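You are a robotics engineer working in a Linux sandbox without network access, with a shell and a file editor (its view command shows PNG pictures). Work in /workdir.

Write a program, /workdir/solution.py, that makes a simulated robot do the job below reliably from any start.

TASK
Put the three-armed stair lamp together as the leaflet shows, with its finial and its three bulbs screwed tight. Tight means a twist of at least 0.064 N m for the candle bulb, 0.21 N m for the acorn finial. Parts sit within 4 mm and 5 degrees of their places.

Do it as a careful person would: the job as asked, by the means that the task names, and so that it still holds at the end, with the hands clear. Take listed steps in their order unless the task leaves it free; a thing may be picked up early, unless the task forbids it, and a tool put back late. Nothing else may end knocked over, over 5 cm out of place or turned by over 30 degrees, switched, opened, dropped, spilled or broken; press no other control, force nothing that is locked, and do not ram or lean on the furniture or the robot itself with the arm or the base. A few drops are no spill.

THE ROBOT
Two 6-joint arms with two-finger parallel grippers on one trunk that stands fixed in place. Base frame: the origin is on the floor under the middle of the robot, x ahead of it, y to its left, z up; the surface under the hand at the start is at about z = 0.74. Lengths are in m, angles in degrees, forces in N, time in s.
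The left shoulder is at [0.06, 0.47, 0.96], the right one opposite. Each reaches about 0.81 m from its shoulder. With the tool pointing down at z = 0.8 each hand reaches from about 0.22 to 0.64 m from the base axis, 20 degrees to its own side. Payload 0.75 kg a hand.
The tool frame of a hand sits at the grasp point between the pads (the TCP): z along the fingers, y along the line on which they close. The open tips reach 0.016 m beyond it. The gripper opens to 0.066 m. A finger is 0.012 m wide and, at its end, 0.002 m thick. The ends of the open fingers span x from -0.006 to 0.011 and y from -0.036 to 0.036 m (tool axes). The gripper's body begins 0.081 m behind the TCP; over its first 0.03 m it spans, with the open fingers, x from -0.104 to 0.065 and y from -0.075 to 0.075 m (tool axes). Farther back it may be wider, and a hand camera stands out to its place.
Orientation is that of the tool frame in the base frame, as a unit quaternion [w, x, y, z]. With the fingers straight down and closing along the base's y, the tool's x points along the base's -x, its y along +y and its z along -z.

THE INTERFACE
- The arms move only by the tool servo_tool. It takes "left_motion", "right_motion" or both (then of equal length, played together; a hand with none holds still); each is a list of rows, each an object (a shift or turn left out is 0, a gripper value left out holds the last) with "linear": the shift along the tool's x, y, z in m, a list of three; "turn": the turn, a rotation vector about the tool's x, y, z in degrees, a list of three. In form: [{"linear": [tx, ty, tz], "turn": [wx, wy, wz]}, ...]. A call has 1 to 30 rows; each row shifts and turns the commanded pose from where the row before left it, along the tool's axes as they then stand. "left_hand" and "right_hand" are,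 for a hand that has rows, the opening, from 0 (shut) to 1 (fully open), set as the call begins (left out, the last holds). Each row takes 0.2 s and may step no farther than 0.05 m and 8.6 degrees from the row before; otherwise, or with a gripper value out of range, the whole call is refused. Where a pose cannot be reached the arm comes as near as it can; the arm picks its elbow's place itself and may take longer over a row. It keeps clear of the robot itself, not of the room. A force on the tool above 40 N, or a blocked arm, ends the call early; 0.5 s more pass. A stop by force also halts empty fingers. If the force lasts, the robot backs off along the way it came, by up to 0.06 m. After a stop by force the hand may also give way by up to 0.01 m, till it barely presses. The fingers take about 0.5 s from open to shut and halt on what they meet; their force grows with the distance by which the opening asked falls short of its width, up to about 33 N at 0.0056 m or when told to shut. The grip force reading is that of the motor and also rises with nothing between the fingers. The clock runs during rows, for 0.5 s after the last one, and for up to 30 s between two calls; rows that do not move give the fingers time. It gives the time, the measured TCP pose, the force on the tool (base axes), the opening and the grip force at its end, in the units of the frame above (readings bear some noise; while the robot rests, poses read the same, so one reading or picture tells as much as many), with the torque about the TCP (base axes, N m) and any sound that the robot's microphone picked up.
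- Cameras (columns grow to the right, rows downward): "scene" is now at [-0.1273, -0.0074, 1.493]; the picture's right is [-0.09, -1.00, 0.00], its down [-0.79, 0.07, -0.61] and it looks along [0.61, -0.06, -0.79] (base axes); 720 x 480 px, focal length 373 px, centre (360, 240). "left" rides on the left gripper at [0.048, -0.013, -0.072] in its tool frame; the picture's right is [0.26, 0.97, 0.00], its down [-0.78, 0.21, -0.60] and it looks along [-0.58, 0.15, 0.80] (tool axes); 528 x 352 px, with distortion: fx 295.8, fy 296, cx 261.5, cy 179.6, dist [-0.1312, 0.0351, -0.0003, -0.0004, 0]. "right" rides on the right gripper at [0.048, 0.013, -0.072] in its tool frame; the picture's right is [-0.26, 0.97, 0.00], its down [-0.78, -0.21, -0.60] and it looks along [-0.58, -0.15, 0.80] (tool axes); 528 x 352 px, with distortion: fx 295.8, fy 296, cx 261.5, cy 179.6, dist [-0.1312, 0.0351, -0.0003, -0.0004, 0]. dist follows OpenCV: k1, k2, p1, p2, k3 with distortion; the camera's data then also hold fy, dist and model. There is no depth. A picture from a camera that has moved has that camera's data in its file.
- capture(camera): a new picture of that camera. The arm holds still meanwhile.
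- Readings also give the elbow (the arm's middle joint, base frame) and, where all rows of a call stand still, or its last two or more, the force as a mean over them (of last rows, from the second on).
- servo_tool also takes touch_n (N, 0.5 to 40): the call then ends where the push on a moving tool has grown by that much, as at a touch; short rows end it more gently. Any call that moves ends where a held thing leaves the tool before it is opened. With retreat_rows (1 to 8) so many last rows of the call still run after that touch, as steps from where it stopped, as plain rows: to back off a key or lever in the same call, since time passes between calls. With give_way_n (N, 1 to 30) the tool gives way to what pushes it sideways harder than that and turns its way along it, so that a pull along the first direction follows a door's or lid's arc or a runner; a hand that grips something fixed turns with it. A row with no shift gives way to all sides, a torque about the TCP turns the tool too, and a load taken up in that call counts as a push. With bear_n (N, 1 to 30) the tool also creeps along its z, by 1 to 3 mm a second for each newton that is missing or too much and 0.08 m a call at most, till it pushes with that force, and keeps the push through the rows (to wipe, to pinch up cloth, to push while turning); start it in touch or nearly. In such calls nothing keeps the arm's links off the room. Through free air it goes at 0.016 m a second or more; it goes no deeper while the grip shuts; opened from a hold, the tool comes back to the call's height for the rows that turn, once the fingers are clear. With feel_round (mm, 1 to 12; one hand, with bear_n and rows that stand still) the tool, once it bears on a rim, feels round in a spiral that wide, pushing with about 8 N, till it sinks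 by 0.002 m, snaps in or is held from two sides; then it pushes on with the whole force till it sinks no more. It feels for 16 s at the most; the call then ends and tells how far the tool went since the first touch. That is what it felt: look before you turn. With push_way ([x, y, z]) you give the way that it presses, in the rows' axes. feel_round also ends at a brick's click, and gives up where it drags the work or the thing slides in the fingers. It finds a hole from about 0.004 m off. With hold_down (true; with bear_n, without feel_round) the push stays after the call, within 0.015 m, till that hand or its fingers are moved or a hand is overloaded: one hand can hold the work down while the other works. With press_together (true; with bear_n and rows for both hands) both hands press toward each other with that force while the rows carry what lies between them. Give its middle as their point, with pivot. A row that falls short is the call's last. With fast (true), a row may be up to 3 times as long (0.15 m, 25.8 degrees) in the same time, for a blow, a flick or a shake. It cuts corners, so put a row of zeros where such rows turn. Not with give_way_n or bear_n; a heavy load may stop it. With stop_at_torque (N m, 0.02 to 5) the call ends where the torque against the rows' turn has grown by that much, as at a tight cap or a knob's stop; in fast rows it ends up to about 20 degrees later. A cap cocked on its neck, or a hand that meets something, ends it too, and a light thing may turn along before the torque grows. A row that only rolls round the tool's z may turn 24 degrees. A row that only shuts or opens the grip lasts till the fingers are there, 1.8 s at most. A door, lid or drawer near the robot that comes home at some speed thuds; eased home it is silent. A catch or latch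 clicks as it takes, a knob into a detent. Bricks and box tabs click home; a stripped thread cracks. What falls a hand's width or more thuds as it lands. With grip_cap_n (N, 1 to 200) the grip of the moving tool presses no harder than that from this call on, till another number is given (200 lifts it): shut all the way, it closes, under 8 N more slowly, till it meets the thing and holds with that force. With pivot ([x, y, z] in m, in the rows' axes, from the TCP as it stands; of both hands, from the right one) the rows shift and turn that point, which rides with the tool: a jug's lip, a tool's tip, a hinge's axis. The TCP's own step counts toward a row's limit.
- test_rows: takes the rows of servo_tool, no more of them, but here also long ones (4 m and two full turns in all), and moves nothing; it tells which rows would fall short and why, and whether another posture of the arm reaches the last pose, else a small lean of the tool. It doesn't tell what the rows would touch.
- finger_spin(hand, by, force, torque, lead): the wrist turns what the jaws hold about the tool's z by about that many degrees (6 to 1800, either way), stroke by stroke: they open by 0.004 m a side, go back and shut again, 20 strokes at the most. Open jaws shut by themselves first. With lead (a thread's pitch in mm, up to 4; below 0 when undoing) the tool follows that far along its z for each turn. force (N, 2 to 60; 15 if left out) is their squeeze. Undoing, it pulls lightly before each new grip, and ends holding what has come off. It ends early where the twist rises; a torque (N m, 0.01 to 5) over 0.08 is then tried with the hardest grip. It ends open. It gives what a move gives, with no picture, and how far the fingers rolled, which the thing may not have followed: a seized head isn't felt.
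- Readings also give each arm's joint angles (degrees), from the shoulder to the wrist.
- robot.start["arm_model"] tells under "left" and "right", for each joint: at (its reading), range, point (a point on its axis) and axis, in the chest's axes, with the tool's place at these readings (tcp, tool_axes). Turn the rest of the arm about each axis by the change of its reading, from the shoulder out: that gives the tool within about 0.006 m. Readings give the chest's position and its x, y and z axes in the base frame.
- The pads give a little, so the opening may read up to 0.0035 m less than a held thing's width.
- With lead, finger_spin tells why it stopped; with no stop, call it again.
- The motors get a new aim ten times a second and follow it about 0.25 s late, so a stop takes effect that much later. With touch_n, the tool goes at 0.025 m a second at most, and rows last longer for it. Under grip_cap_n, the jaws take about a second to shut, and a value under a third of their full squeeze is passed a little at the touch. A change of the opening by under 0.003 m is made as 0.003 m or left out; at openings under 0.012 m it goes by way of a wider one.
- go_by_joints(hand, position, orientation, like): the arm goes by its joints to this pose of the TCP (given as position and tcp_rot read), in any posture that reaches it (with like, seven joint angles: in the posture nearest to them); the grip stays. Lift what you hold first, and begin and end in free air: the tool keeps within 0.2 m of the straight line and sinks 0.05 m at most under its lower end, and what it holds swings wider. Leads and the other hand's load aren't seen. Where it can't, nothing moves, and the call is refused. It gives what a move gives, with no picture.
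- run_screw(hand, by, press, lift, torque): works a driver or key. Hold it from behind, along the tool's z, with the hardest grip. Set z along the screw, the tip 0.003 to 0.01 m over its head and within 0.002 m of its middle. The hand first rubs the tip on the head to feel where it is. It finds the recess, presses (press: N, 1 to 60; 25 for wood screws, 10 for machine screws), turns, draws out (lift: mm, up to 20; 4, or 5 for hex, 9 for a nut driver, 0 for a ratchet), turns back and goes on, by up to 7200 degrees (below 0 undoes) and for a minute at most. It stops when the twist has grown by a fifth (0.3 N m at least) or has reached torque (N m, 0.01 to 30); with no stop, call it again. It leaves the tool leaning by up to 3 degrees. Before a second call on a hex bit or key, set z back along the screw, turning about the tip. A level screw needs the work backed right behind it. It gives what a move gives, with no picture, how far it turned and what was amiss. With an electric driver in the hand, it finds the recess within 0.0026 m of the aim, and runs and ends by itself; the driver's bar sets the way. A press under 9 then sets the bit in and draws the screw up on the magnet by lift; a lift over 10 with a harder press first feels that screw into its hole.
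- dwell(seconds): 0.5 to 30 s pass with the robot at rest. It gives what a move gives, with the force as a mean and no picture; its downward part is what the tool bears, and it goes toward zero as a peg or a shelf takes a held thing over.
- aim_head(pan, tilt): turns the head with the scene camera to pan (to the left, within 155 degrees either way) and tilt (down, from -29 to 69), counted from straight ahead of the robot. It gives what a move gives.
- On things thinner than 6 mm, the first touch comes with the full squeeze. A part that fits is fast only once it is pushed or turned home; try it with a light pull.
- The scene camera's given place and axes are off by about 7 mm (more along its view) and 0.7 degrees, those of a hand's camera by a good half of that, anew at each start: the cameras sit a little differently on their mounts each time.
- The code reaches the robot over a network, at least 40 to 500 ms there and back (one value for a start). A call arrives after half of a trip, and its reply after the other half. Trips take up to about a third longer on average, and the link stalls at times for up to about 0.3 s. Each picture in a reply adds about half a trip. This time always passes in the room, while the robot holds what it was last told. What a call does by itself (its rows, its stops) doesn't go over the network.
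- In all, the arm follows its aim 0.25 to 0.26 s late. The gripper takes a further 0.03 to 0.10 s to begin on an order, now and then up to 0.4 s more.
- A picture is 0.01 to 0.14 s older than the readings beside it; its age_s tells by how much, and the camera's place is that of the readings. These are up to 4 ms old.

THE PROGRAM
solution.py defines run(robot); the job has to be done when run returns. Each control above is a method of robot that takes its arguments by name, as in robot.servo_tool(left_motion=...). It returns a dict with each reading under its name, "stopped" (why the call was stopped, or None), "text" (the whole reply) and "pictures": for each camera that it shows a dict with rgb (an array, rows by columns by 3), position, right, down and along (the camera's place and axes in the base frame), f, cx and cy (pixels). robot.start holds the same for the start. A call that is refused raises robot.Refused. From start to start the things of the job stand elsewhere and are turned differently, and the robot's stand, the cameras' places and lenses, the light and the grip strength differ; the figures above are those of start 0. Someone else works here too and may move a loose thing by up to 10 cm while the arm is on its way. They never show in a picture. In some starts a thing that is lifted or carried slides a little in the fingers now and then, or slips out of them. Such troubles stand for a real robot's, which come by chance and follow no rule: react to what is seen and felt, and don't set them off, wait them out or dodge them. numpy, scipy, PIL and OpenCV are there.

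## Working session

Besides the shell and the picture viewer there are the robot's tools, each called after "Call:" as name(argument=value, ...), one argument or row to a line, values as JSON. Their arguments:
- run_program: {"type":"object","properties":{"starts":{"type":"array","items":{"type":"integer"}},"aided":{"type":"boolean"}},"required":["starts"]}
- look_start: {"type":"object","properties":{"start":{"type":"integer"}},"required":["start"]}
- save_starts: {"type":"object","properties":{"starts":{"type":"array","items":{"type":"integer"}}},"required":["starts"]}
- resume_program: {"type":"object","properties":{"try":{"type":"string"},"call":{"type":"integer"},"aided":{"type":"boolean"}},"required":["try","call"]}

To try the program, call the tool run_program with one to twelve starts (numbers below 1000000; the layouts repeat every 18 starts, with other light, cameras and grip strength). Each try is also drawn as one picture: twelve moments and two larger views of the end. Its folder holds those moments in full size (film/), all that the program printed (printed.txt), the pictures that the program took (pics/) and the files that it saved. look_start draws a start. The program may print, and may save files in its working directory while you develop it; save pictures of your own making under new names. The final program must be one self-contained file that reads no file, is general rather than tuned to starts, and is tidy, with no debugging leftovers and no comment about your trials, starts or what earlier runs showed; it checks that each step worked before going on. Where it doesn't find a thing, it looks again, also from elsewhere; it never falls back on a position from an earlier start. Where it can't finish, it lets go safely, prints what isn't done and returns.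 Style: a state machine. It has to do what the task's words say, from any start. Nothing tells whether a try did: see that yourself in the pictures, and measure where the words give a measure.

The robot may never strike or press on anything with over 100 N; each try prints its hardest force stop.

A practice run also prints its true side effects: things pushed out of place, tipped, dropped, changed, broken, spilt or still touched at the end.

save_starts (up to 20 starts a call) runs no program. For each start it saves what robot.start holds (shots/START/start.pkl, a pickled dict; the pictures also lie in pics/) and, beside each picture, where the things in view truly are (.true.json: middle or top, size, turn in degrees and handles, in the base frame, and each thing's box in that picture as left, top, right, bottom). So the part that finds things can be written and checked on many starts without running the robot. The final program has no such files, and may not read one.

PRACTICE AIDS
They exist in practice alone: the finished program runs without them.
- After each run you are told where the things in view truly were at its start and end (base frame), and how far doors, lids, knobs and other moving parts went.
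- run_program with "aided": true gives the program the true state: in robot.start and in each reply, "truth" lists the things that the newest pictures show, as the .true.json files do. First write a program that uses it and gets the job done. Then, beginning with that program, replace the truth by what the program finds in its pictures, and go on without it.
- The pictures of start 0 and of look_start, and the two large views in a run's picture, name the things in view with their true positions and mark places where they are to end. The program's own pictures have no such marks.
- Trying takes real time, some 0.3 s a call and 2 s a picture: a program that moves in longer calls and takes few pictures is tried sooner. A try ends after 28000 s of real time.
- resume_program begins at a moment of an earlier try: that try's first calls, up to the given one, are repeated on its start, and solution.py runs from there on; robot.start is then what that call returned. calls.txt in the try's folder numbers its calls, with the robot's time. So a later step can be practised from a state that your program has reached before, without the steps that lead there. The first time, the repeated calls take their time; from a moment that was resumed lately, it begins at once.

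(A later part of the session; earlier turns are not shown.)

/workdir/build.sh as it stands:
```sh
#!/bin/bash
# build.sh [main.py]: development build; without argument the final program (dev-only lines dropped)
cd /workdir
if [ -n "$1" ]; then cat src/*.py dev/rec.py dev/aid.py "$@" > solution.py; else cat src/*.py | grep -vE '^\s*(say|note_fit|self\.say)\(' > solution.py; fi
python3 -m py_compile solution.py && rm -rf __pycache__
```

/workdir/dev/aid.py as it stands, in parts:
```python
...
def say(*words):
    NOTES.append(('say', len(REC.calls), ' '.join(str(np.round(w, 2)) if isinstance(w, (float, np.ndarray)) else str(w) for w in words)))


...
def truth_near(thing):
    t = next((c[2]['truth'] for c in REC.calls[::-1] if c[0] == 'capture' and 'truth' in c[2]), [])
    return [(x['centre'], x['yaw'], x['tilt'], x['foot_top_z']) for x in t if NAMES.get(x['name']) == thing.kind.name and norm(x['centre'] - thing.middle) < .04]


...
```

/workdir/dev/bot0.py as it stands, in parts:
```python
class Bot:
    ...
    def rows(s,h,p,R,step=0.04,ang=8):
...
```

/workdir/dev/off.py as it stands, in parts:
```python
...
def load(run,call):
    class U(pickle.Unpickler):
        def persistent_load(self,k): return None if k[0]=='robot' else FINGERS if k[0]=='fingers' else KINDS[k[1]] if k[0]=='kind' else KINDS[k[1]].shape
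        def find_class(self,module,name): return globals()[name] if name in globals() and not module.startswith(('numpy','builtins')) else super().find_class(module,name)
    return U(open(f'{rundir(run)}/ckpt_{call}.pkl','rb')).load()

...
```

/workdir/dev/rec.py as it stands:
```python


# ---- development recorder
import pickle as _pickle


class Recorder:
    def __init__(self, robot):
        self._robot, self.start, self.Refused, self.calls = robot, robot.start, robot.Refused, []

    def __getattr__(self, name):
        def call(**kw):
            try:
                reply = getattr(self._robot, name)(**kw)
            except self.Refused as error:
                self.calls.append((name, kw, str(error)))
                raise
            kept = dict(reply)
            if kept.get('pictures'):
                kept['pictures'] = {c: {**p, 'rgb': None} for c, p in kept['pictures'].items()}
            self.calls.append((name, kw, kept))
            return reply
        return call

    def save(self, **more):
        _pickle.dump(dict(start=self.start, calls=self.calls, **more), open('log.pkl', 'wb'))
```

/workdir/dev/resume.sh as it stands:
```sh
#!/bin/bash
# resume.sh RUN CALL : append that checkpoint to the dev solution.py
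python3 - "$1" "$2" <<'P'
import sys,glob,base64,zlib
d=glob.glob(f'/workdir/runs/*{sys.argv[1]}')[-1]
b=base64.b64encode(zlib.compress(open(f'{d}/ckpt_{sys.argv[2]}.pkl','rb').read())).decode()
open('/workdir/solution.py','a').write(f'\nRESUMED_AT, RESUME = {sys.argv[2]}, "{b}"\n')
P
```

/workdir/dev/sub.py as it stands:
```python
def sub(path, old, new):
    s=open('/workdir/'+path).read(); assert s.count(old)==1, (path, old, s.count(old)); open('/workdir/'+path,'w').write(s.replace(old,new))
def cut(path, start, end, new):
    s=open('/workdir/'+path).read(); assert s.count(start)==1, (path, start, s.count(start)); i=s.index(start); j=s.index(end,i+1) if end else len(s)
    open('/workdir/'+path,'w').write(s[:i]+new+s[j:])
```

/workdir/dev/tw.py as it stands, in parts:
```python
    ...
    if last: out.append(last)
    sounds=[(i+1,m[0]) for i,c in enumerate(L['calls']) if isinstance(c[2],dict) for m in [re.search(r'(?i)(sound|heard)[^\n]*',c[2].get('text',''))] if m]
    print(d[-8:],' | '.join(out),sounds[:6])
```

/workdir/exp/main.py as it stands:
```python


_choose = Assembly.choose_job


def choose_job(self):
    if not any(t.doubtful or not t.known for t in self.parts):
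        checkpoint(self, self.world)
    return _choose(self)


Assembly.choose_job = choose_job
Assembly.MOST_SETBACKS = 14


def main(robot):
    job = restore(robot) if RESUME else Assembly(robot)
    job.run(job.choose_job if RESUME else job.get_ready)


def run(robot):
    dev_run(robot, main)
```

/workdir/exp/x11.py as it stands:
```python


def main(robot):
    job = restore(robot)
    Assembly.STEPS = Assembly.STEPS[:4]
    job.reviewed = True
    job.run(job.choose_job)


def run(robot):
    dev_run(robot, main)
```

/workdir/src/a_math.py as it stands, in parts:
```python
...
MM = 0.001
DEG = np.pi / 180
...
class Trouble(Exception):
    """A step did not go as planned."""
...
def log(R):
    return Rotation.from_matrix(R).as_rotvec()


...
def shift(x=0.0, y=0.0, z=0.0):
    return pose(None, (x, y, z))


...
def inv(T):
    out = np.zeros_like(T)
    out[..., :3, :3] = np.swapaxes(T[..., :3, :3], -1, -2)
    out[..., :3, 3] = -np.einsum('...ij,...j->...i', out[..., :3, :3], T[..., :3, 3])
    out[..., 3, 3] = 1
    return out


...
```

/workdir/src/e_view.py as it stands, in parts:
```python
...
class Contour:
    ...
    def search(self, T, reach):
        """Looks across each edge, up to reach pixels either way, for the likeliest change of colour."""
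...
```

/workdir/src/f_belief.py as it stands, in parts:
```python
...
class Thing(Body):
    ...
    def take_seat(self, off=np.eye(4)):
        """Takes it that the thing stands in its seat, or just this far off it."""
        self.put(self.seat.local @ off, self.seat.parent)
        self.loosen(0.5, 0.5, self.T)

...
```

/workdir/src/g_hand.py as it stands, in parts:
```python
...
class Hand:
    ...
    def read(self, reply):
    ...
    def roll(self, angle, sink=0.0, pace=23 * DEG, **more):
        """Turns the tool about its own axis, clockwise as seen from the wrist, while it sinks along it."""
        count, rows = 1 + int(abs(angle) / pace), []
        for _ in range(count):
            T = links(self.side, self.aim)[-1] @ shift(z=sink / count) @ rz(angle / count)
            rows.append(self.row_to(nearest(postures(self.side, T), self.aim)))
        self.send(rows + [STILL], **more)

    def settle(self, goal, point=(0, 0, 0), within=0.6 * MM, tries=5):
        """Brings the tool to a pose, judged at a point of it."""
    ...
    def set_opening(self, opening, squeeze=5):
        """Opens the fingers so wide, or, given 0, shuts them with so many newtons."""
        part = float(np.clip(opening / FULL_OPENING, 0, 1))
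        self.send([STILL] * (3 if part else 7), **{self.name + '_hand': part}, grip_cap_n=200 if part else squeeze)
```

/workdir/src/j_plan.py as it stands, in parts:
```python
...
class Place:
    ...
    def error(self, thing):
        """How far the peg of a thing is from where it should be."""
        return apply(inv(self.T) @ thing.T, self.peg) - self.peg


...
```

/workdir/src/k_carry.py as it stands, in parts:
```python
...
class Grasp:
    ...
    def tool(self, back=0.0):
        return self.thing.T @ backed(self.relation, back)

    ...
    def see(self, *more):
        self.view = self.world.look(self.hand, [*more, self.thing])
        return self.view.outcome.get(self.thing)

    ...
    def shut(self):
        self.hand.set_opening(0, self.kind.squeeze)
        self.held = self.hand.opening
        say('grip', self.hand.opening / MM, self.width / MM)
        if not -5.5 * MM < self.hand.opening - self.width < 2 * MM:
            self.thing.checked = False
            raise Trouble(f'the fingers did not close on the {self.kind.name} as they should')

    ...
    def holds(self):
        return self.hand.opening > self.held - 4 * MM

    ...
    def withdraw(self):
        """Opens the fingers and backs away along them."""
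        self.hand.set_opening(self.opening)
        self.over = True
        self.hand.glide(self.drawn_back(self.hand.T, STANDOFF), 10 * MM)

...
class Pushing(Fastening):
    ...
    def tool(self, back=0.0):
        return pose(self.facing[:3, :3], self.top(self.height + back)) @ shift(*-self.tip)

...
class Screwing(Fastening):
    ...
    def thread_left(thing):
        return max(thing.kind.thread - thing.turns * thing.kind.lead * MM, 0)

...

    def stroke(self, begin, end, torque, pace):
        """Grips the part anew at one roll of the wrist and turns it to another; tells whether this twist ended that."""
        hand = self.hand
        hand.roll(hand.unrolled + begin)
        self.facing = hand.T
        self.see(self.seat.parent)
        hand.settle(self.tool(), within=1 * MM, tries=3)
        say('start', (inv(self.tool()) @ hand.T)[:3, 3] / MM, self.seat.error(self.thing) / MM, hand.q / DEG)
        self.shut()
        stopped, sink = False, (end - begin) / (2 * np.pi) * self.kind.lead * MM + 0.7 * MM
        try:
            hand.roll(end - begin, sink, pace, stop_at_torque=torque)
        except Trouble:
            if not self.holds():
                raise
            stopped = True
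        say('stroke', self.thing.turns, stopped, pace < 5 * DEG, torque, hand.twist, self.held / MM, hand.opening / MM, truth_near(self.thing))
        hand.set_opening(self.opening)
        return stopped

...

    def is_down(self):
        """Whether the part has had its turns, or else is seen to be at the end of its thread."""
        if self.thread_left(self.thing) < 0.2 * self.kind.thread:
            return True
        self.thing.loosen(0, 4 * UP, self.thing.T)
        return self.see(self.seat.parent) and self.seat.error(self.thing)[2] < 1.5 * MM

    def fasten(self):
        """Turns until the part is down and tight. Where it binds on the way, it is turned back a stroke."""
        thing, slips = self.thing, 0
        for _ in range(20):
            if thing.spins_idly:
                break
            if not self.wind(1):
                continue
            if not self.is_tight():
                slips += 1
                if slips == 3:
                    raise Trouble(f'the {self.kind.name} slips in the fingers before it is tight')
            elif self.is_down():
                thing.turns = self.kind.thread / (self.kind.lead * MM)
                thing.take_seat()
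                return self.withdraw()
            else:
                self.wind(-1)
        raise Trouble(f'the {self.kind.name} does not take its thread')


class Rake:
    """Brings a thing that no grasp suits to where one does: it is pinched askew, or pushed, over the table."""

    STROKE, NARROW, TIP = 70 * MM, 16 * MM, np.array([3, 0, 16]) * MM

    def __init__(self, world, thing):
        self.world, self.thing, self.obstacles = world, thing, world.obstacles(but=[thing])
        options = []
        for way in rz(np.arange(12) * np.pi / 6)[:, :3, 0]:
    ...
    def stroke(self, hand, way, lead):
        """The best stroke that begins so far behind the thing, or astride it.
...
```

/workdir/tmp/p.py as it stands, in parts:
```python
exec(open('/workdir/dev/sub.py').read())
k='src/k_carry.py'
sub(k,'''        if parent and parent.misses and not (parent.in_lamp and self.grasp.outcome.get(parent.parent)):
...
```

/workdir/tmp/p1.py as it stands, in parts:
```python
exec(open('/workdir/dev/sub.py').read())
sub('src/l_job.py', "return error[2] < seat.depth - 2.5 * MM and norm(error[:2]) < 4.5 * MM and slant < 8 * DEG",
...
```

```bash
cd /workdir; python3 - <<'E'
import pickle
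L=pickle.load(open('/workdir/runs/029_start90/log.pkl','rb'))
for n in L['notes']:
    if n[0]=='say' and n[2].startswith(('stroke','start','TROUBLE')): print(n[1],n[2][:200])
for i,c in enumerate(L['calls']):
    if c[0]=='servo_tool' and c[1].get('stop_at_torque',0)>0.2: print(i,c[2]['stopped'],c[2]['left_moment'],c[2]['left_position'],L['calls'][i-1][2]['left_position'],L['calls'][i-1][2]['left_moment'],c[2]['left_joint angles'][6],L['calls'][i-1][2]['left_joint angles'][6])
E
```

```text
17 start [-0.44  0.03  0.47] [-0.22 -0.66 10.05] [ 55.68  27.1   73.43  -3.43  79.92 142.44]
20 stroke 0 False False 0.1 0.09 27.6 27.6 [([0.339, 0.079, 0.943], -167.0, 0, [0.924, 0.962])]
25 start [ 0.24 -0.84 -0.45] [-0.04 -0.05  7.56] [ 55.56  26.62  74.19  -3.22  78.73 143.45]
28 stroke 0.8 False False 0.1 0.1 28.1 28.1 [([0.339, 0.079, 0.942], -93.0, 0, [0.923, 0.961])]
34 start [-0.29  0.45 -0.41] [-0.01 -0.05  6.59] [ 55.65  26.89  73.95  -3.29  79.34 142.74]
37 stroke 1.59 False False 0.1 0.05 27.6 27.6 [([0.339, 0.079, 0.941], -18.0, 0, [0.922, 0.96])]
43 start [-0.4  -0.41  0.23] [-0.12 -0.1   5.69] [ 55.65  27.12  73.89  -3.44  79.3  143.48]
46 stroke 2.39 False False 0.1 0.03 28.1 28.1 [([0.339, 0.079, 0.94], 56.0, 0, [0.921, 0.959])]
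52 start [-0.16 -0.14 -0.08] [-0.05 -0.05  4.57] [ 55.69  26.79  74.55  -3.44  78.42 142.89]
55 stroke 3.18 False False 0.1 0.05 28.1 27.8 [([0.339, 0.079, 0.939], 131.0, 0, [0.92, 0.958])]
61 start [-0.3   0.12  0.29] [-0.12 -0.14  3.72] [ 55.62  26.63  75.06  -3.23  77.88 143.51]
64 stroke 3.97 False False 0.1 0.06 28.3 28.1 [([0.339, 0.079, 0.938], -157.0, 0, [0.919, 0.957])]
68 start [ 0.16  0.67 -0.48] [-0.05 -0.09  2.65] [ 55.75  26.82  74.79  -3.33  78.2  143.1 ]
71 stroke 4.77 False False 0.1 0.09 28.3 28.1 [([0.339, 0.079, 0.937], -84.0, 0, [0.918, 0.956])]
75 start [ 0.27 -0.05  0.99] [-0.01 -0.05  1.61] [ 55.69  27.07  74.85  -3.33  77.94 143.08]
77 stroke 5.56 True False 0.1 -0.11 28.3 28.3 [([0.339, 0.079, 0.936], -9.0, 0, [0.917, 0.955])]
82 start [ 0.41  0.39 -0.6 ] [-0.06 -0.21  0.72] [ 55.76  27.36  74.13  -3.41  78.92 125.27]
84 stroke 6.18 True True 0.24 -0.12 27.6 27.6 [([0.339, 0.079, 0.935], 140.0, 0, [0.916, 0.954])]
83 stopped in row 6 (left hand): the torque grew by the amount asked; the commanded pose is now the measured one [-0.07, 0.0, -0.12] [0.3416, 0.0771, 0.94] [0.3415, 0.077, 0.94] [0.03, 0.06, -0.08] 112.2 125.3
```

```bash
cd /workdir && cat > dev/tw3.py <<'E'
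# tw3.py 'RUN*' : twist readings per start: open roll back, free running, after stops
import sys,pickle,glob,numpy as np
from scipy.spatial.transform import Rotation
def tw(r,h):
    z=Rotation.from_quat(np.roll(r[h+'_tcp_rot'],-1)).as_matrix()[:,2]
    return -z@r[h+'_moment']
for d in sorted(glob.glob(f'/workdir/runs/{sys.argv[1]}')):
    L=pickle.load(open(d+'/log.pkl','rb')); C=L['calls']; R={}
    kinds=[(n[1],n[2].split()[1]) for n in L['notes'] if n[0]=='say' and n[2].startswith('take ')]
    for i,c in enumerate(C):
        if c[0]!='servo_tool' or not isinstance(c[2],dict): continue
        h='left' if 'left_motion' in c[1] else 'right'; rows=c[1][h+'_motion']; t=rows[0].get('turn',[0,0,0])
        k=[k for j,k in kinds if j<=i]; k=k[-1][0] if k else '-'
        if t[2]<-15: R.setdefault('back'+h[0],[]).append(tw(c[2],h))
        elif 'stop_at_torque' in c[1]:
            R.setdefault(k+('free' if not c[2]['stopped'] else 'stopC' if t[2]>5 else 'stopF'),[]).append(tw(c[2],h))
    print(d[-8:],' '.join(f'{k}:{np.mean(v):.3f}±{np.std(v):.3f}' if len(v)>3 else f'{k}:{np.round(v,2)}' for k,v in sorted(R.items())))
E
python3 dev/tw3.py '027*'; python3 - <<'E'
import pickle
L=pickle.load(open('/workdir/runs/029_start90/log.pkl','rb'))
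print(L['calls'][82][2]['text']); print(L['calls'][83][2]['text'][:900])
E
```

```text
start100 backl:-0.028±0.020 bfree:0.053±0.023 bstopC:[-0.15 -0.14 -0.16] bstopF:[-0.16 -0.13 -0.18] ffree:0.070±0.019 fstopC:[-0.11] fstopF:[-0.1]
start101 backl:-0.030±0.021 backr:[-0.05 -0.08 -0.06] bfree:0.059±0.024 bstopC:[-0.17 -0.14 -0.1 ] bstopF:[-0.13 -0.07 -0.16] ffree:0.066±0.029 fstopC:[-0.24] fstopF:[-0.21]
start102 backl:-0.032±0.027 backr:[-0.03 -0.05 -0.05] bfree:0.056±0.017 bstopC:[-0.2  -0.14 -0.17] bstopF:[-0.16 -0.18 -0.15] ffree:0.074±0.026 fstopC:[-0.22] fstopF:[-0.23]
_start90 backl:-0.036±0.022 backr:[-0.01 -0.06 -0.05] bfree:0.052±0.017 bstopC:[ 0.04 -0.17 -0.01] bstopF:[-0.15 -0.14 -0.16] ffree:0.078±0.053 fstopC:-0.078±0.023
_start91 backl:-0.043±0.020 backr:[-0.02 -0.03 -0.01] bfree:0.064±0.023 bstopC:[-0.22 -0.14 -0.18] bstopF:[-0.2  -0.13 -0.16] ffree:0.074±0.024 fstopC:[-0.21] fstopF:[0.]
_start92 
_start93 backl:-0.041±0.022 backr:[-0.02 -0.02 -0.04] bfree:0.048±0.028 bstopC:[-0.18 -0.13 -0.17] bstopF:[-0.16 -0.14 -0.11] ffree:0.072±0.018 fstopC:[-0.23] fstopF:[-0.22]
_start94 backl:-0.037±0.020 bfree:0.044±0.019 bstopC:[-0.16 -0.12 -0.14] bstopF:[-0.15 -0.13 -0.17] ffree:0.066±0.018 fstopC:[-0.21] fstopF:[-0.06]
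_start95 backl:-0.039±0.018 bfree:0.054±0.024 bstopC:[-0.19 -0.16 -0.18] bstopF:[-0.17 -0.13 -0.15] ffree:0.066±0.023 fstopC:[-0.14] fstopF:[-0.16]
_start96 backl:-0.037±0.023 bfree:0.059±0.023 bstopC:[-0.17 -0.16 -0.1 ] bstopF:[-0.16 -0.15 -0.18] ffree:0.067±0.014 fstopC:[-0.21] fstopF:[-0.18]
_start97 backl:-0.045±0.024 bfree:0.053±0.016 bstopC:[-0.2  -0.19 -0.1 ] bstopF:[-0.15 -0.16 -0.16] ffree:0.070±0.020 fstopC:[-0.26] fstopF:[-0.36]
_start98 backl:-0.036±0.023 bfree:0.058±0.013 bstopC:[-0.16 -0.14 -0.15] bstopF:[-0.13 -0.12 -0.15] ffree:0.072±0.019 fstopC:[-0.13 -0.2  -0.17] fstopF:[-0.22]
time: 909.1
left_position: [0.3415, 0.077, 0.94]
left_tcp_rot: [0.03, -0.565, 0.824, 0.004]
left_contact_force: [3.3, -4.5, -0.2]
left_mean force: [3.76, -3.97, 0.09]
left_moment: [0.03, 0.06, -0.08]
left_grip_width: 0.0276
left_finger_force: 21.0
left_joint angles: [55.8, 27.3, 0.0, 74.2, -3.5, 78.9, 125.3]
left_elbow: [0.167, 0.3119, 1.1991]
right_position: [0.3197, -0.4478, 1.0592]
right_tcp_rot: [0.085, -0.043, 0.995, 0.004]
right_contact_force: [0.7, 0.6, -0.1]
right_mean force: [0.03, -0.01, -0.1]
right_moment: [-0.04, 0.02, -0.02]
right_grip_width: 0.0502
right_finger_force: 0.1
right_joint angles: [4.9, -25.1, 0.0, 115.3, 0.0, 80.1, -0.2]
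right_elbow: [-0.013, -0.4758, 1.2571]
left joints allow a turn about the tool's z of: [300.0, -50.0]
chest position: [0.0, -0.0001, 0.96]
chest axes: [[1.0, 0.0, -0.0001], [0.0, 1.0, 0.0001], [0.0001, -0.0001, 1.0]]
head pan, tilt: [0.1, 50.1]
time: 911.6
left_position: [0.3416, 0.0771, 0.94]
left_tcp_rot: [0.03, -0.467, 0.884, 0.005]
left_contact_force: [-0.6, 0.1, -0.6]
left_moment: [-0.07, 0.0, -0.12]
left_grip_width: 0.0276
left_finger_force: 22.2
left_joint angles: [55.8, 27.2, 0.0, 74.4, -3.5, 78.6, 112.2]
left_elbow: [0.167, 0.313, 1.2]
right_position: [0.3197, -0.4478, 1.0592]
right_tcp_rot: [0.085, -0.043, 0.995, 0.004]
right_contact_force: [-0.8, 0.1, 1.1]
right_moment: [-0.01, 0.03, 0.0]
right_grip_width: 0.0502
right_finger_force: 0.1
right_joint angles: [4.9, -25.1, 0.0, 115.3, 0.0, 80.1, -0.2]
right_elbow: [-0.013, -0.4758, 1.2571]
left joints allow a turn about the tool's z of: [280.0, -60.0]
chest position: [-0.0001, 0.0, 0.96]
chest axes: [[1.0, 0.0, 0.0], [0.0, 1.0, 0.0], [0.0, 0.0, 1.0]]
head pan, tilt: [0.1, 50.1]
stopped in row 6 (left hand): the torque grew by the amount asked; the commanded pose is now t
```

```bash
cd /workdir && python3 - <<'E'
exec(open('/workdir/dev/sub.py').read())
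cut('src/k_carry.py','    def stroke(self, begin, end, torque, pace):','    def is_down(self):','''    def regrip(self, roll):
        """Sets the open hand anew, with the wrist rolled this far clockwise from its middle, and shuts it."""
        hand = self.hand
        hand.roll(hand.unrolled + roll)
        self.facing = hand.T
        self.see(self.seat.parent)
        hand.settle(self.tool(), within=1 * MM, tries=3)
        say('start', (inv(self.tool()) @ hand.T)[:3, 3] / MM, self.seat.error(self.thing) / MM, hand.q / DEG)
        self.shut()

    def wind(self, way):
        """Turns the part in (1) or out (-1) by a whole swing of the wrist; tells whether it met a stop."""
        hand, thing, end, stopped = self.hand, self.thing, way * self.SWING, False
        self.regrip(-end)
        try:
            hand.roll(2 * end, (end / np.pi * self.kind.lead + 0.7) * MM, 8.2 * DEG, stop_at_torque=self.STIFF)
        except Trouble:
            if not self.holds():
                raise
            stopped = True
        thing.turns = max(thing.turns + (end - hand.unrolled) / (2 * np.pi), 0)
        say('stroke', thing.turns, stopped, hand.twist, self.held / MM, hand.opening / MM, truth_near(thing))
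        hand.set_opening(self.opening)
        thing.take_seat(shift(z=self.thread_left(thing)))
        return stopped

    def tighten(self, roll, twist):
        """Turns the part on in small steps until the wrist bears this twist; tells whether it came to that.

        A stop by torque would not do: the wrist overshoots it and then turns the part back.
        """
        hand, twists = self.hand, [0.0]
        self.regrip(roll)
        while np.mean(twists[-2:]) < twist and len(twists) <= 16:
            hand.roll(2 * DEG)
            twists.append(hand.twist)
        say('tighten', twist, np.array(twists), self.held / MM, hand.opening / MM, truth_near(self.thing))
        hand.set_opening(self.opening)
        return np.mean(twists[-2:]) >= twist

''')
cut('src/k_carry.py','        """Turns until the part is down and tight. Where','class Rake:','''        """Turns until the part is down and tight. Where it binds on the way, it is turned back a stroke.

        The twist is read with the friction of wrist and thread in it, so some more is asked for. The pads bear
        most on a pair of the part's facets, so after a slip they are set at another angle.
        """
        thing, spare = self.thing, [0.1, 0.085, 0.07]
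        for _ in range(20):
            if thing.spins_idly:
                break
            if not self.wind(1):
                continue
            rolls = self.FACET * (self.world.rng.random() + np.array([0, 0.5, 0.25, 0.75])) - self.SWING
            if not any(self.tighten(roll, self.kind.torque + spare[0]) for roll in rolls):
                del spare[0]
                if not spare:
                    raise Trouble(f'the {self.kind.name} slips in the fingers before it is tight')
            elif self.is_down():
                thing.turns = self.kind.thread / (self.kind.lead * MM)
                thing.take_seat()
                return self.withdraw()
            else:
                self.wind(-1)
        raise Trouble(f'the {self.kind.name} does not take its thread')


''')
E
sed -i 's/STEPS\[:4\]/STEPS[:5]/' exp/x11.py
./build.sh exp/x11.py && dev/resume.sh 027_start90 473
```

```text
(no output)
```

Call:
resume_program(
  try="027_start90",
  call=473,
  aided=true,
)

```text
start 90: the program ran to its end; ended at 1496 s after 430 calls; force stops 0; side effects: none; picture: runs/030_start90/film.png
truly, at the start (base frame, m): lamp foot middle [0.487, 0.046, 0.834], turned 165.0 degrees; lamp arm middle [0.449, 0.46, 0.771], turned -177.0 degrees; fluted shade middle [0.613, -0.27, 0.78], turned 29.0 degrees; lamp arm middle [0.494, 0.286, 0.785], turned 1.0 degrees; fluted shade middle [0.708, -0.379, 0.78], turned -138.0 degrees; lamp arm middle [0.606, 0.316, 0.771], turned 85.0 degrees; fluted shade middle [0.451, -0.441, 0.78], turned 42.0 degrees; hub cover middle [0.334, 0.236, 0.754], turned -26.0 degrees; turned column middle [0.288, 0.383, 0.77], turned -8.0 degrees; candle bulb middle [0.349, 0.032, 0.753], turned -142.0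 degrees; candle bulb middle [0.326, -0.117, 0.753], turned -102.0 degrees; candle bulb middle [0.331, -0.273, 0.753], turned -106.0 degrees; acorn finial middle [0.316, -0.209, 0.754], turned -31.0 degrees; bulb holder middle [0.44, -0.25, 0.75], turned -90.0 degrees; arm holder middle [0.489, 0.286, 0.757], turned -89.0 degrees; leaflet middle [0.704, 0.03, 0.873], turned -90.0 degrees
truly, at the end (base frame, m): lamp foot middle [0.337, 0.081, 0.834], turned 159.0 degrees; lamp arm middle [0.309, 0.012, 0.825], turned -113.0 degrees; fluted shade middle [0.613, -0.27, 0.78], turned 29.0 degrees; lamp arm middle [0.41, 0.092, 0.825], turned 9.0 degrees; fluted shade middle [0.708, -0.379, 0.78], turned -138.0 degrees; lamp arm middle [0.291, 0.139, 0.825], turned 128.0 degrees; fluted shade middle [0.451, -0.441, 0.78], turned 42.0 degrees; hub cover middle [0.337, 0.08, 0.842], turned 77.0 degrees; turned column middle [0.337, 0.081, 0.886], turned -29.0 degrees; candle bulb middle [0.296, -0.02, 0.879], turned 137.0 degrees; candle bulb middle [0.444, 0.098, 0.879], turned -53.0 degrees; candle bulb middle [0.27, 0.167, 0.879], turned 158.0 degrees; acorn finial middle [0.337, 0.081, 0.935], turned 131.0 degrees; arm holder middle [0.489, 0.286, 0.757], turned -89.0 degrees; bulb holder middle [0.44, -0.25, 0.75], turned -90.0 degrees
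Not done: shade, shade, shade.
```

```bash
cd /workdir; cat > dev/tw4.py <<'E'
# tw4.py 'RUN*' : the tightening passes
import sys,pickle,glob,re
for d in sorted(glob.glob(f'/workdir/runs/{sys.argv[1]}')):
    L=pickle.load(open(d+'/log.pkl','rb'))
    for n in L['notes']:
        if n[0]=='say' and n[2].startswith(('tighten',)) and (len(sys.argv)<3 or float(n[2].split()[1])>0.2): print(d[-8:],n[1],re.sub(r' +',' ',n[2])[8:230])
    s=[(i+1,m[0]) for i,c in enumerate(L['calls']) if isinstance(c[2],dict) for m in [re.search(r'(?i)(sound|heard)[^\n]*',c[2].get('text',''))] if m]
    if s: print(d[-8:],s)
E
python3 dev/tw4.py '030*'
```

```text
_start90 94 0.31 [0. 0.18 0.15 0.11 0.11 0.12 0.07 0.01 0.08 0.12 0.16 0.25 0.26 0.3 0.19 0.21 0.22] 28.6 27.8 [([0.339, 0.079, 0.935], 135.0, 0, [0.916, 0.954])]
_start90 106 0.31 [0. 0.04 0.02 0.17 0.28 0.36] 27.8 27.6 [([0.339, 0.079, 0.935], 133.0, 0, [0.916, 0.954])]
_start90 210 0.16 [0. 0.18 0.1 0.2 0.22] 25.0 25.0 [([0.27, 0.168, 0.879], 165.0, 0, [0.842, 0.916])]
_start90 332 0.16 [0. 0.16 0.14 0.15 0.15 0.19] 25.0 25.0 [([0.294, -0.02, 0.879], 142.0, 0, [0.842, 0.916])]
_start90 425 0.16 [0. 0.17 0.2 ] 24.7 24.7 [([0.444, 0.1, 0.879], -50.0, 0, [0.842, 0.916])]
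```

```bash
cd /workdir && ./build.sh && head -30 solution.py && echo ... && awk 'length>120 {print FILENAME": "FNR": "length": "$0}' solution.py; grep -nE "truth|force\(|say|note_fit|print" solution.py; python3 -m pyflakes solution.py 2>&1 | head; wc solution.py
```

```text
import cv2
import numpy as np
from scipy import ndimage
from scipy.spatial import ConvexHull
from scipy.spatial.transform import Rotation

cv2.setNumThreads(1)

MM = 0.001
DEG = np.pi / 180
TABLE_Z = 0.74
UP = np.array([0.0, 0.0, 1.0])


class Trouble(Exception):
    """A step did not go as planned."""


class Refusal(Trouble):
    """The robot would not do as asked; nothing has moved."""


# ---------------------------------------------------------------- poses

def unit(v):
    v = np.asarray(v, float)
    return v / np.maximum(np.linalg.norm(v, axis=-1, keepdims=True), 1e-12)


def norm(v):
...
solution.py: 1560: 122:         for thing in sorted(sizes, key=lambda t: (t.kind.name == 'leaflet', t.parent is not None, t in first, -sizes[t])):
solution.py: 1711: 132:         cost = 0.3 * strain(q) + 25 * distance + (np.arccos(-sight[:, 2]) / (15 * DEG) - 2.2) ** 2 + 0.2 * np.abs(q - hand.q).sum(1)
solution.py: 2015: 122:                 self.cost[live] += np.where(room > (-0.5 if held else 1) * MM, ((12 * MM - room) / (8 * MM)) ** 2, np.inf)
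solution.py: 2018: 121:                     room = world.gaps(apply(grasps[live], balls[:, :3]), balls[:, 3], [(thing.shape, np.eye(4))], 5 * MM)
solution.py: 2302: 121:             if room > 15 * MM or 4 * MM < room < before + 2 * MM or not within_limits(hand.posture_near(higher, hand.q)):
solution.py: 2758: 121:             return not thing.spins_idly and (thing.turns > 0.5 or (error[2] < kind.thread + 3 * MM and slant < 20 * DEG))
852:    The guess has the covariance spread, in the shape's frame. The picture alone says: rows @ step = values.
2741:                print(f'Setback: {trouble}.')
3009:                    print(f'Setback: {trouble}.')
3011:        print('Not done: ' + ', '.join(undone) + '.' if undone else 'The lamp is together.')
python3.13: No module named pyflakes
  3016  17722 144866 solution.py
```

```bash
cd /workdir && cat src/h_world.py
```

```text
# ---------------------------------------------------------------- the robot among the things

class Head:
    """The scene camera's pose as the robot gives it."""

    def __init__(self, picture):
        self.T = from_picture(picture)

    @staticmethod
    def jacobian():
        return np.zeros((6, Belief.SIZE))


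class World:
    """All that is known about the robot and the table, kept up to date from pictures."""

    SEEN = 0.5

    def __init__(self, robot):
        self.robot, self.belief, self.rng = robot, Belief(), np.random.default_rng(0)
        self.kinds, self.open_fingers = catalogue(), Shape(finger_solids())
        self.free_room = Shape([Lathe([(0, 0), (160, 0), (160, 150), (0, 150)], BRASS)], 8 * MM)
        self.hands = [Hand(self.belief, self.call, robot.start, name) for name in ('left', 'right')]
        self.head = Head(robot.start['pictures']['scene'])
        self.eye = Body(self.belief, np.eye(4), self.head)
        self.eye.loosen(0.6, (5, 5, 9), self.eye.T)
        self.things = [Thing(self.belief, kind) for kind in self.kinds.values() for _ in range(kind.count)]
        self.table_colours, self.table_sides, self.mirages = {}, None, []
        self.reserved, self.to_come = [], []

    def call(self, tool, **arguments):
        try:
            reply = getattr(self.robot, tool)(**arguments)
        except self.robot.Refused as refusal:
            raise Refusal(f'{tool} was refused: {refusal}') from None
        if 'left_position' in reply:
            for hand in self.hands:
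                hand.read(reply)
        return reply

    def all(self, name):
        return [thing for thing in self.things if thing.kind.name == name]

    def known(self, but=()):
        return [thing for thing in self.things if thing.known and thing not in but]

    def on_table(self, points):
        """How far each point (x, y) lies inside the table's edge."""
        return -(points @ self.table_sides[:, :2].T + self.table_sides[:, 2]).max(-1)

    # -- looking

    def find_table(self, view):
        """Takes the table's outline from the green that a view from the head shows."""
        green = cv2.morphologyEx((view.share[..., GREEN] > 0.6).astype(np.uint8), cv2.MORPH_OPEN, np.ones((5, 5)))
        _, patches, sizes, _ = cv2.connectedComponentsWithStats(green)
        pixels = np.argwhere(patches == 1 + np.argmax(sizes[1:, cv2.CC_STAT_AREA]))[:, ::-1]
        outline = cv2.convexHull(pixels.astype(np.int32))[:, 0]
        self.table_sides = ConvexHull(view.on_level(outline, TABLE_Z)[:, :2]).equations

    def table_in(self, view):
        """The pixels of a view that look down on the table, well inside its edge."""
        pixels = np.mgrid[0:view.width:4, 0:view.height:4].T
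        inside = self.on_table(view.on_level(pixels, TABLE_Z)[..., :2]) > 15 * MM
        return cv2.resize(inside.astype(np.uint8), (view.width, view.height), interpolation=cv2.INTER_NEAREST) > 0

    def picture(self, hand=None):
        """A new view from a hand's camera, or from the head."""
        name, camera = (hand.name, hand.camera) if hand else ('scene', self.eye)
        picture = self.call('capture', camera=name)['pictures'][name]
        if hand:
            hand.read_picture(picture)
        else:
            self.head.T = from_picture(picture)
        colour = table_colour(picture['rgb'])
        if colour is not None or name not in self.table_colours:
            self.table_colours[name] = np.array([137.0, 150.0, 124.0]) if colour is None else colour
        view = View(picture, camera.T, self.table_colours[name])
        view.camera = camera
        return view

    def mask_robot(self, view):
        view.robot_depth[:] = 9
        for hand in self.hands:
            if view.camera is not hand.camera:
                for centre, radius in zip(*hand.balls()):
                    view.hide_behind(centre + CUBE * (0.85 * radius + 4 * MM), 1)
                continue
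            depths = np.arange(16, -65, -4)
            sections = [[(x, y + hand.opening / MM / 2, z) for x in s[:2] for y in s[2:]]
                        for z, s in zip(depths, map(finger_section, depths))]
            for mirror in (1, -1):
                for piece in zip(sections, sections[1:]):
                    view.hide_behind(apply(hand.T, np.vstack(piece) * (MM, mirror * MM, MM)), 3)

    def find_fingers(self, hand, view):
        """Measures how the camera sits on the hand, from the open fingers in its picture."""
        relation = hand.fingers.against(hand.camera)
        spread = relation @ self.belief.P @ relation.T
        fit = best_fit(view, self.open_fingers, hand.T, spread, [], False, self.rng)
        if fit is None or fit.support < 0.4:
            return False
        self.belief.update(fit.rows @ relation, fit.values, fit.noise())
        view.T = hand.camera.T
        return True

    def in_front_of(self, view, thing, T):
        """The known things that may hide parts of a thing at pose T."""
        eye, middle = view.T[:3, 3], apply(T, thing.shape.centre)
        way, found = unit(middle - eye), []
        for other in self.known(but=[thing]):
            to = other.middle - eye
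            if norm(to - way * np.clip(to @ way, 0, norm(middle - eye))) < other.shape.radius + thing.shape.radius:
                found.append((other.shape, other.T))
        return found

    def measure(self, view, thing, thorough):
        """Fits a thing near where it is believed to be, and learns from that.

        Gives True if it is there, False if it is not, and None if this view cannot tell.
        """
        relation, others = thing.against(view.camera), self.in_front_of(view, thing, thing.T)
        spread, fit, play, merit = relation @ self.belief.P @ relation.T, None, None, -1
        pockets_filled = thing.kind.name == 'foot' and all(arm.in_lamp for arm in self.all('arm'))
        looks_round = thing.kind.is_round or pockets_filled
        for k, wider in enumerate(thing.plays()[:3 if thorough else 1]):
            tried = best_fit(view, thing.shape, thing.T, spread + wider, others, looks_round, self.rng)
            if tried is None:
                return None
            if tried.support * min(1, tried.edges / max((fit or tried).edges, 1) + 0.2) - 0.025 * k > merit:
                fit, play, merit = tried, wider, tried.support - 0.025 * k
        note_fit(self, view, thing, fit)
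        if fit.support < self.SEEN or fit.edges < 20:
            return False if fit.support < 0.35 and fit.edges >= 30 else None
        if self.belief.surprise(fit.rows @ relation, fit.values, fit.noise()) > 25:
            if fit.support < 0.6:
                return None
            self.belief.P[thing.slot, thing.slot] += play + np.outer(fit.step, fit.step)
        self.learn(view, thing, fit)
        return True

    def learn(self, view, thing, fit):
        self.belief.update(fit.rows @ thing.against(view.camera), fit.values, fit.noise())
        view.T = view.camera.T
        if thing.kind.name == 'foot' and not any(arm.in_lamp or arm.grip is not None for arm in self.all('arm')):
            turn, margin = pocket_turn(view, thing.T)
            if abs(turn) > 5 * DEG and margin > 0.03:
                say('pockets turned', turn / DEG, margin)
                thing.local = thing.local @ rz(turn)
                thing.loosen(3 * UP, 0, thing.T)

    def look(self, hand=None, first=()):
        """Takes a picture and measures all that it shows; gives the view, with the outcome for each thing."""
        view = self.picture(hand)
        self.mask_robot(view)
        sizes = {}
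        for thing in self.known():
            middle = apply(inv(view.T), thing.middle)
            size = view.focal[0] * thing.shape.radius / norm(middle)
            outside = np.abs(view.project(middle) - view.middle) - view.middle
            if middle[2] > 0 and outside.max() < size and (hand is None or norm(middle) < 0.45 or thing in first):
                sizes[thing] = size
        view.outcome = {}
        for thing in sorted(sizes, key=lambda t: (t.kind.name == 'leaflet', t.parent is not None, t in first, -sizes[t])):
            view.outcome[thing] = seen = self.measure(view, thing, thing in first)
            if seen is not None:
                thing.misses = 0 if seen else thing.misses + 1
        return view

    # -- keeping clear

    @staticmethod
    def gaps(centres, radii, obstacles, limit):
        """For each set of balls, its least distance from the obstacles (shape, pose), up to limit."""
        least = np.full(len(centres), limit)
        for shape, T in obstacles:
            offset = centres - apply(T, shape.centre)
            near = np.einsum('kni,kni->kn', offset, offset) < (shape.radius + radii + limit) ** 2
            sets, balls = np.nonzero(near)
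            if len(sets):
                np.minimum.at(least, sets, shape.distance(apply(inv(T), centres[sets, balls])) - radii[balls])
        return least

    def obstacles(self, but=()):
        return [(thing.shape, thing.T) for thing in self.known(but)]

    def clearance(self, hand, q, opening, obstacles, limit=30 * MM, others=True, floor=TABLE_Z):
        """For each posture, how far the hand and arm stay from the table, the obstacles and the rest of the robot."""
        frames, gripper = hand.frames(q), gripper_balls(opening)
        limb = limb_balls(frames)
        centres = np.concatenate([apply(frames[-1], gripper[:, :3]), limb], 1)
        radii = np.r_[gripper[:, 3], LIMB_RADII]
        padded = radii + np.where(radii > 16 * MM, 4 * MM, 0)
        lowest = (centres[..., 2] - 2 * padded + radii).min(1)
        least = np.minimum(self.gaps(centres, padded, obstacles, limit), lowest - floor)
        bench = np.maximum(centres[:, :len(gripper), 0] - 0.195, centres[:, :len(gripper), 2] - 0.84)
        least = np.minimum(least, (bench - padded[:len(gripper)]).min(1))
        body = centres[:, :len(BODY_BALLS) - 3, None]
        own = np.linalg.norm(body - limb[:, None], axis=3) - BODY_BALLS[:-3, 3, None] - (LIMB_RADII - 10 * MM)
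        least = np.minimum(least, np.where(own.min((1, 2)) < 0, -1, 1))
        if others:
            there, sizes = self.other(hand).balls()
            big, large = radii > 10 * MM, sizes > 10 * MM
            apart = np.linalg.norm(centres[:, big, None] - there[large], axis=3) - radii[big, None] - sizes[large]
            least = np.minimum(least, apart.min((1, 2)) - 40 * MM)
        return least

    def load_clearance(self, thing, poses, obstacles, limit=30 * MM):
        points = apply(poses, thing.shape.skin[:250])
        least = self.gaps(points, np.zeros(points.shape[1]), obstacles, limit)
        return np.minimum(least, points[..., 2].min(1) - TABLE_Z)

    def other(self, hand):
        return self.hands[1 - self.hands.index(hand)]

    # -- travelling

    @property
    def safe_level(self):
        """The height to keep above: while the place of a part is in doubt, it may stand anywhere."""
        return TABLE_Z + 65 * MM * any(thing.kind.is_part and not thing.checked for thing in self.things)

    def room_at(self, hand, q):
        """How far the hand and its load stay from all else; a load also keeps in from the table's edge."""
        obstacles = self.obstacles(but=[hand.load])
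        room = self.clearance(hand, q, hand.opening, obstacles, floor=self.safe_level)
        if hand.load:
            poses = hand.frames(q)[-1] @ hand.load.local
            inside = self.on_table(apply(poses, hand.load.shape.centre[None])[:, 0, :2])
            room = np.min([room, self.load_clearance(hand.load, poses, obstacles), 0.3 * inside], 0)
        return room

    def route(self, hand, goal, margin):
        """Postures that lead to the goal by straight moves of the joints, clear of everything and as low as may be."""
        def between(a, b):
            return np.linspace(a, b, 2 + int(np.abs((b - a) * (0.6, 0.6, 0.5, 0.25, 0.25, 0.12)).sum() / (12 * MM)))

        def free(a, b):
            q = between(a, b)
            tips = hand.frames(q)[-1][:, :3, 3]
            away = np.linalg.norm(tips[:, None] - tips[[0, -1]], axis=2)
            need = np.minimum(margin, (self.room_at(hand, q[[0, -1]]) - 3 * MM + 0.2 * away).min(1))
            return all((self.room_at(hand, q[k::3]) >= need[k::3]).all() for k in range(min(3, len(q))))

        def raised(q, height):
            for inward in (0, 0.3, 0.7):
                T = hand.frames(q)[-1]
                back = unit((shoulder(hand.side) - T[:3, 3]) * (1, 1, 0))
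                higher = hand.posture_near(moved(T, height * (UP + inward * back)), q)
                if within_limits(higher):
                    return higher
            return q

        def exits(q):
            """The posture itself and those straight above it that can be reached from it, by height."""
            found, least = {0: q}, min(self.room_at(hand, q[None])[0], margin) - 3 * MM
            for height in (0.03, 0.06, 0.1, 0.15, 0.22):
                room = self.room_at(hand, between(q, raised(q, height)))
                if room.min() >= least and room[-1] > margin / 2:
                    found[height] = raised(q, height)
            return found

        if free(hand.q, goal):
            return [goal]
        ups, downs = exits(hand.q), exits(goal)
        for up, down in sorted(((up, down) for up in ups for down in downs), key=lambda pair: sum(pair) + max(pair)):
            a, b = ups[up], downs[down]
            over = raised((a + b) / 2, 0.06)
            for stops in [[a, b]] + [[a, over, b]] * bool(self.room_at(hand, over[None])[0] > margin):
                if all(free(p, q) for p, q in zip(stops, stops[1:])):
                    return stops[not up:] + [goal] * bool(down)
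        trees = [[[hand.q] * bool(up) + [a] for up, a in ups.items()],
                 [[goal] * bool(down) + [b] for down, b in downs.items()]]
        for _ in range(150):
            base = raised(hand.q + self.rng.uniform() * (goal - hand.q), self.rng.uniform(0.02, 0.25))
            q = np.clip(base + self.rng.normal(0, (12, 8, 8, 12, 12, 30)) * DEG, JOINT_LOW, JOINT_HIGH)
            if self.room_at(hand, q[None])[0] < margin:
                continue
            joined = []
            for tree in trees:
                nearest = sorted(tree, key=lambda branch: norm(branch[-1] - q))[:2]
                joined.append(next((branch + [q] for branch in nearest if free(branch[-1], q)), None))
                tree += [joined[-1]] if joined[-1] else []
            if all(joined):
                return joined[0][1:] + joined[1][-2::-1]
        return None

    def travel(self, hand, goal):
        """Takes a hand through free air to a posture."""
        stops = self.route(hand, goal, 22 * MM) or self.route(hand, goal, 10 * MM)
        if stops is None:
            raise Trouble(f'no free way for the {hand.name} hand')
        for before, stop in zip([hand.q] + stops, stops):
            legs = int(np.ceil(np.abs((stop - before) * (1, 1, 1, 0.5, 0.7, 0.3)).max() / (40 * DEG)))
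            for leg in range(1, legs + 1):
                q = before + (stop - before) * leg / legs
                if leg == legs or abs(q[4]) > 8 * DEG:
                    hand.jump(q)

    def park(self, hand):
        """Takes a hand out of the other's way and out of the head's view."""
        if np.abs(hand.q - PARKED).max() > 8 * DEG:
            self.travel(hand, PARKED)

    def viewpoints(self, hand, point, but=()):
        """Postures from which a hand's camera has a point in view between its fingers, as (cost, hand, posture)."""
        yaw, pitch, distance = np.meshgrid(np.arange(0, 360, 22.5) * DEG, np.array([-15, 0, 15, 30, 45]) * DEG,
                                           (0.19, 0.24, 0.3))
        tools, distance = tool_facing(yaw.ravel(), pitch.ravel()), distance.ravel()
        cameras = tools @ hand.camera.local
        sight = cameras[:, :3, :3] @ unit((0.03 * hand.side, -0.17, 1))
        eyes = point - distance[:, None] * sight
        tools[:, :3, 3] = eyes - cameras[:, :3, 3]
        q = hand.postures(tools)[:, 0]
        cost = 0.3 * strain(q) + 25 * distance + (np.arccos(-sight[:, 2]) / (15 * DEG) - 2.2) ** 2 + 0.2 * np.abs(q - hand.q).sum(1)
        live = np.flatnonzero(np.isfinite(cost))
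        room = self.clearance(hand, q[live], FULL_OPENING, self.obstacles(), others=False, floor=self.safe_level)
        live = live[room > 25 * MM]
        for shape, T in self.obstacles(but):
            into = inv(T)
            cost[live] += 5 * shape.blocks(np.tile(apply(into, point), (len(live), 1)), apply(into, eyes[live]), 0.01)
        return [(cost[k], hand, q[k]) for k in live]

    def go_and_see(self, point, but=(), vary=0):
        """Takes the camera that is best placed for it to a view of a point; gives its hand, or None."""
        views = [view for hand in self.hands for view in self.viewpoints(hand, point, but)]
        views.sort(key=lambda view: view[0] + self.rng.uniform(0, 2 * min(vary, 3)))
        for _, hand, q in views[:4]:
            self.park(self.other(hand))
            if self.route(hand, q, 22 * MM):
                self.travel(hand, q)
                if hand.opening < FULL_OPENING - 4 * MM:
                    hand.set_opening(FULL_OPENING)
                return hand
        return None
```

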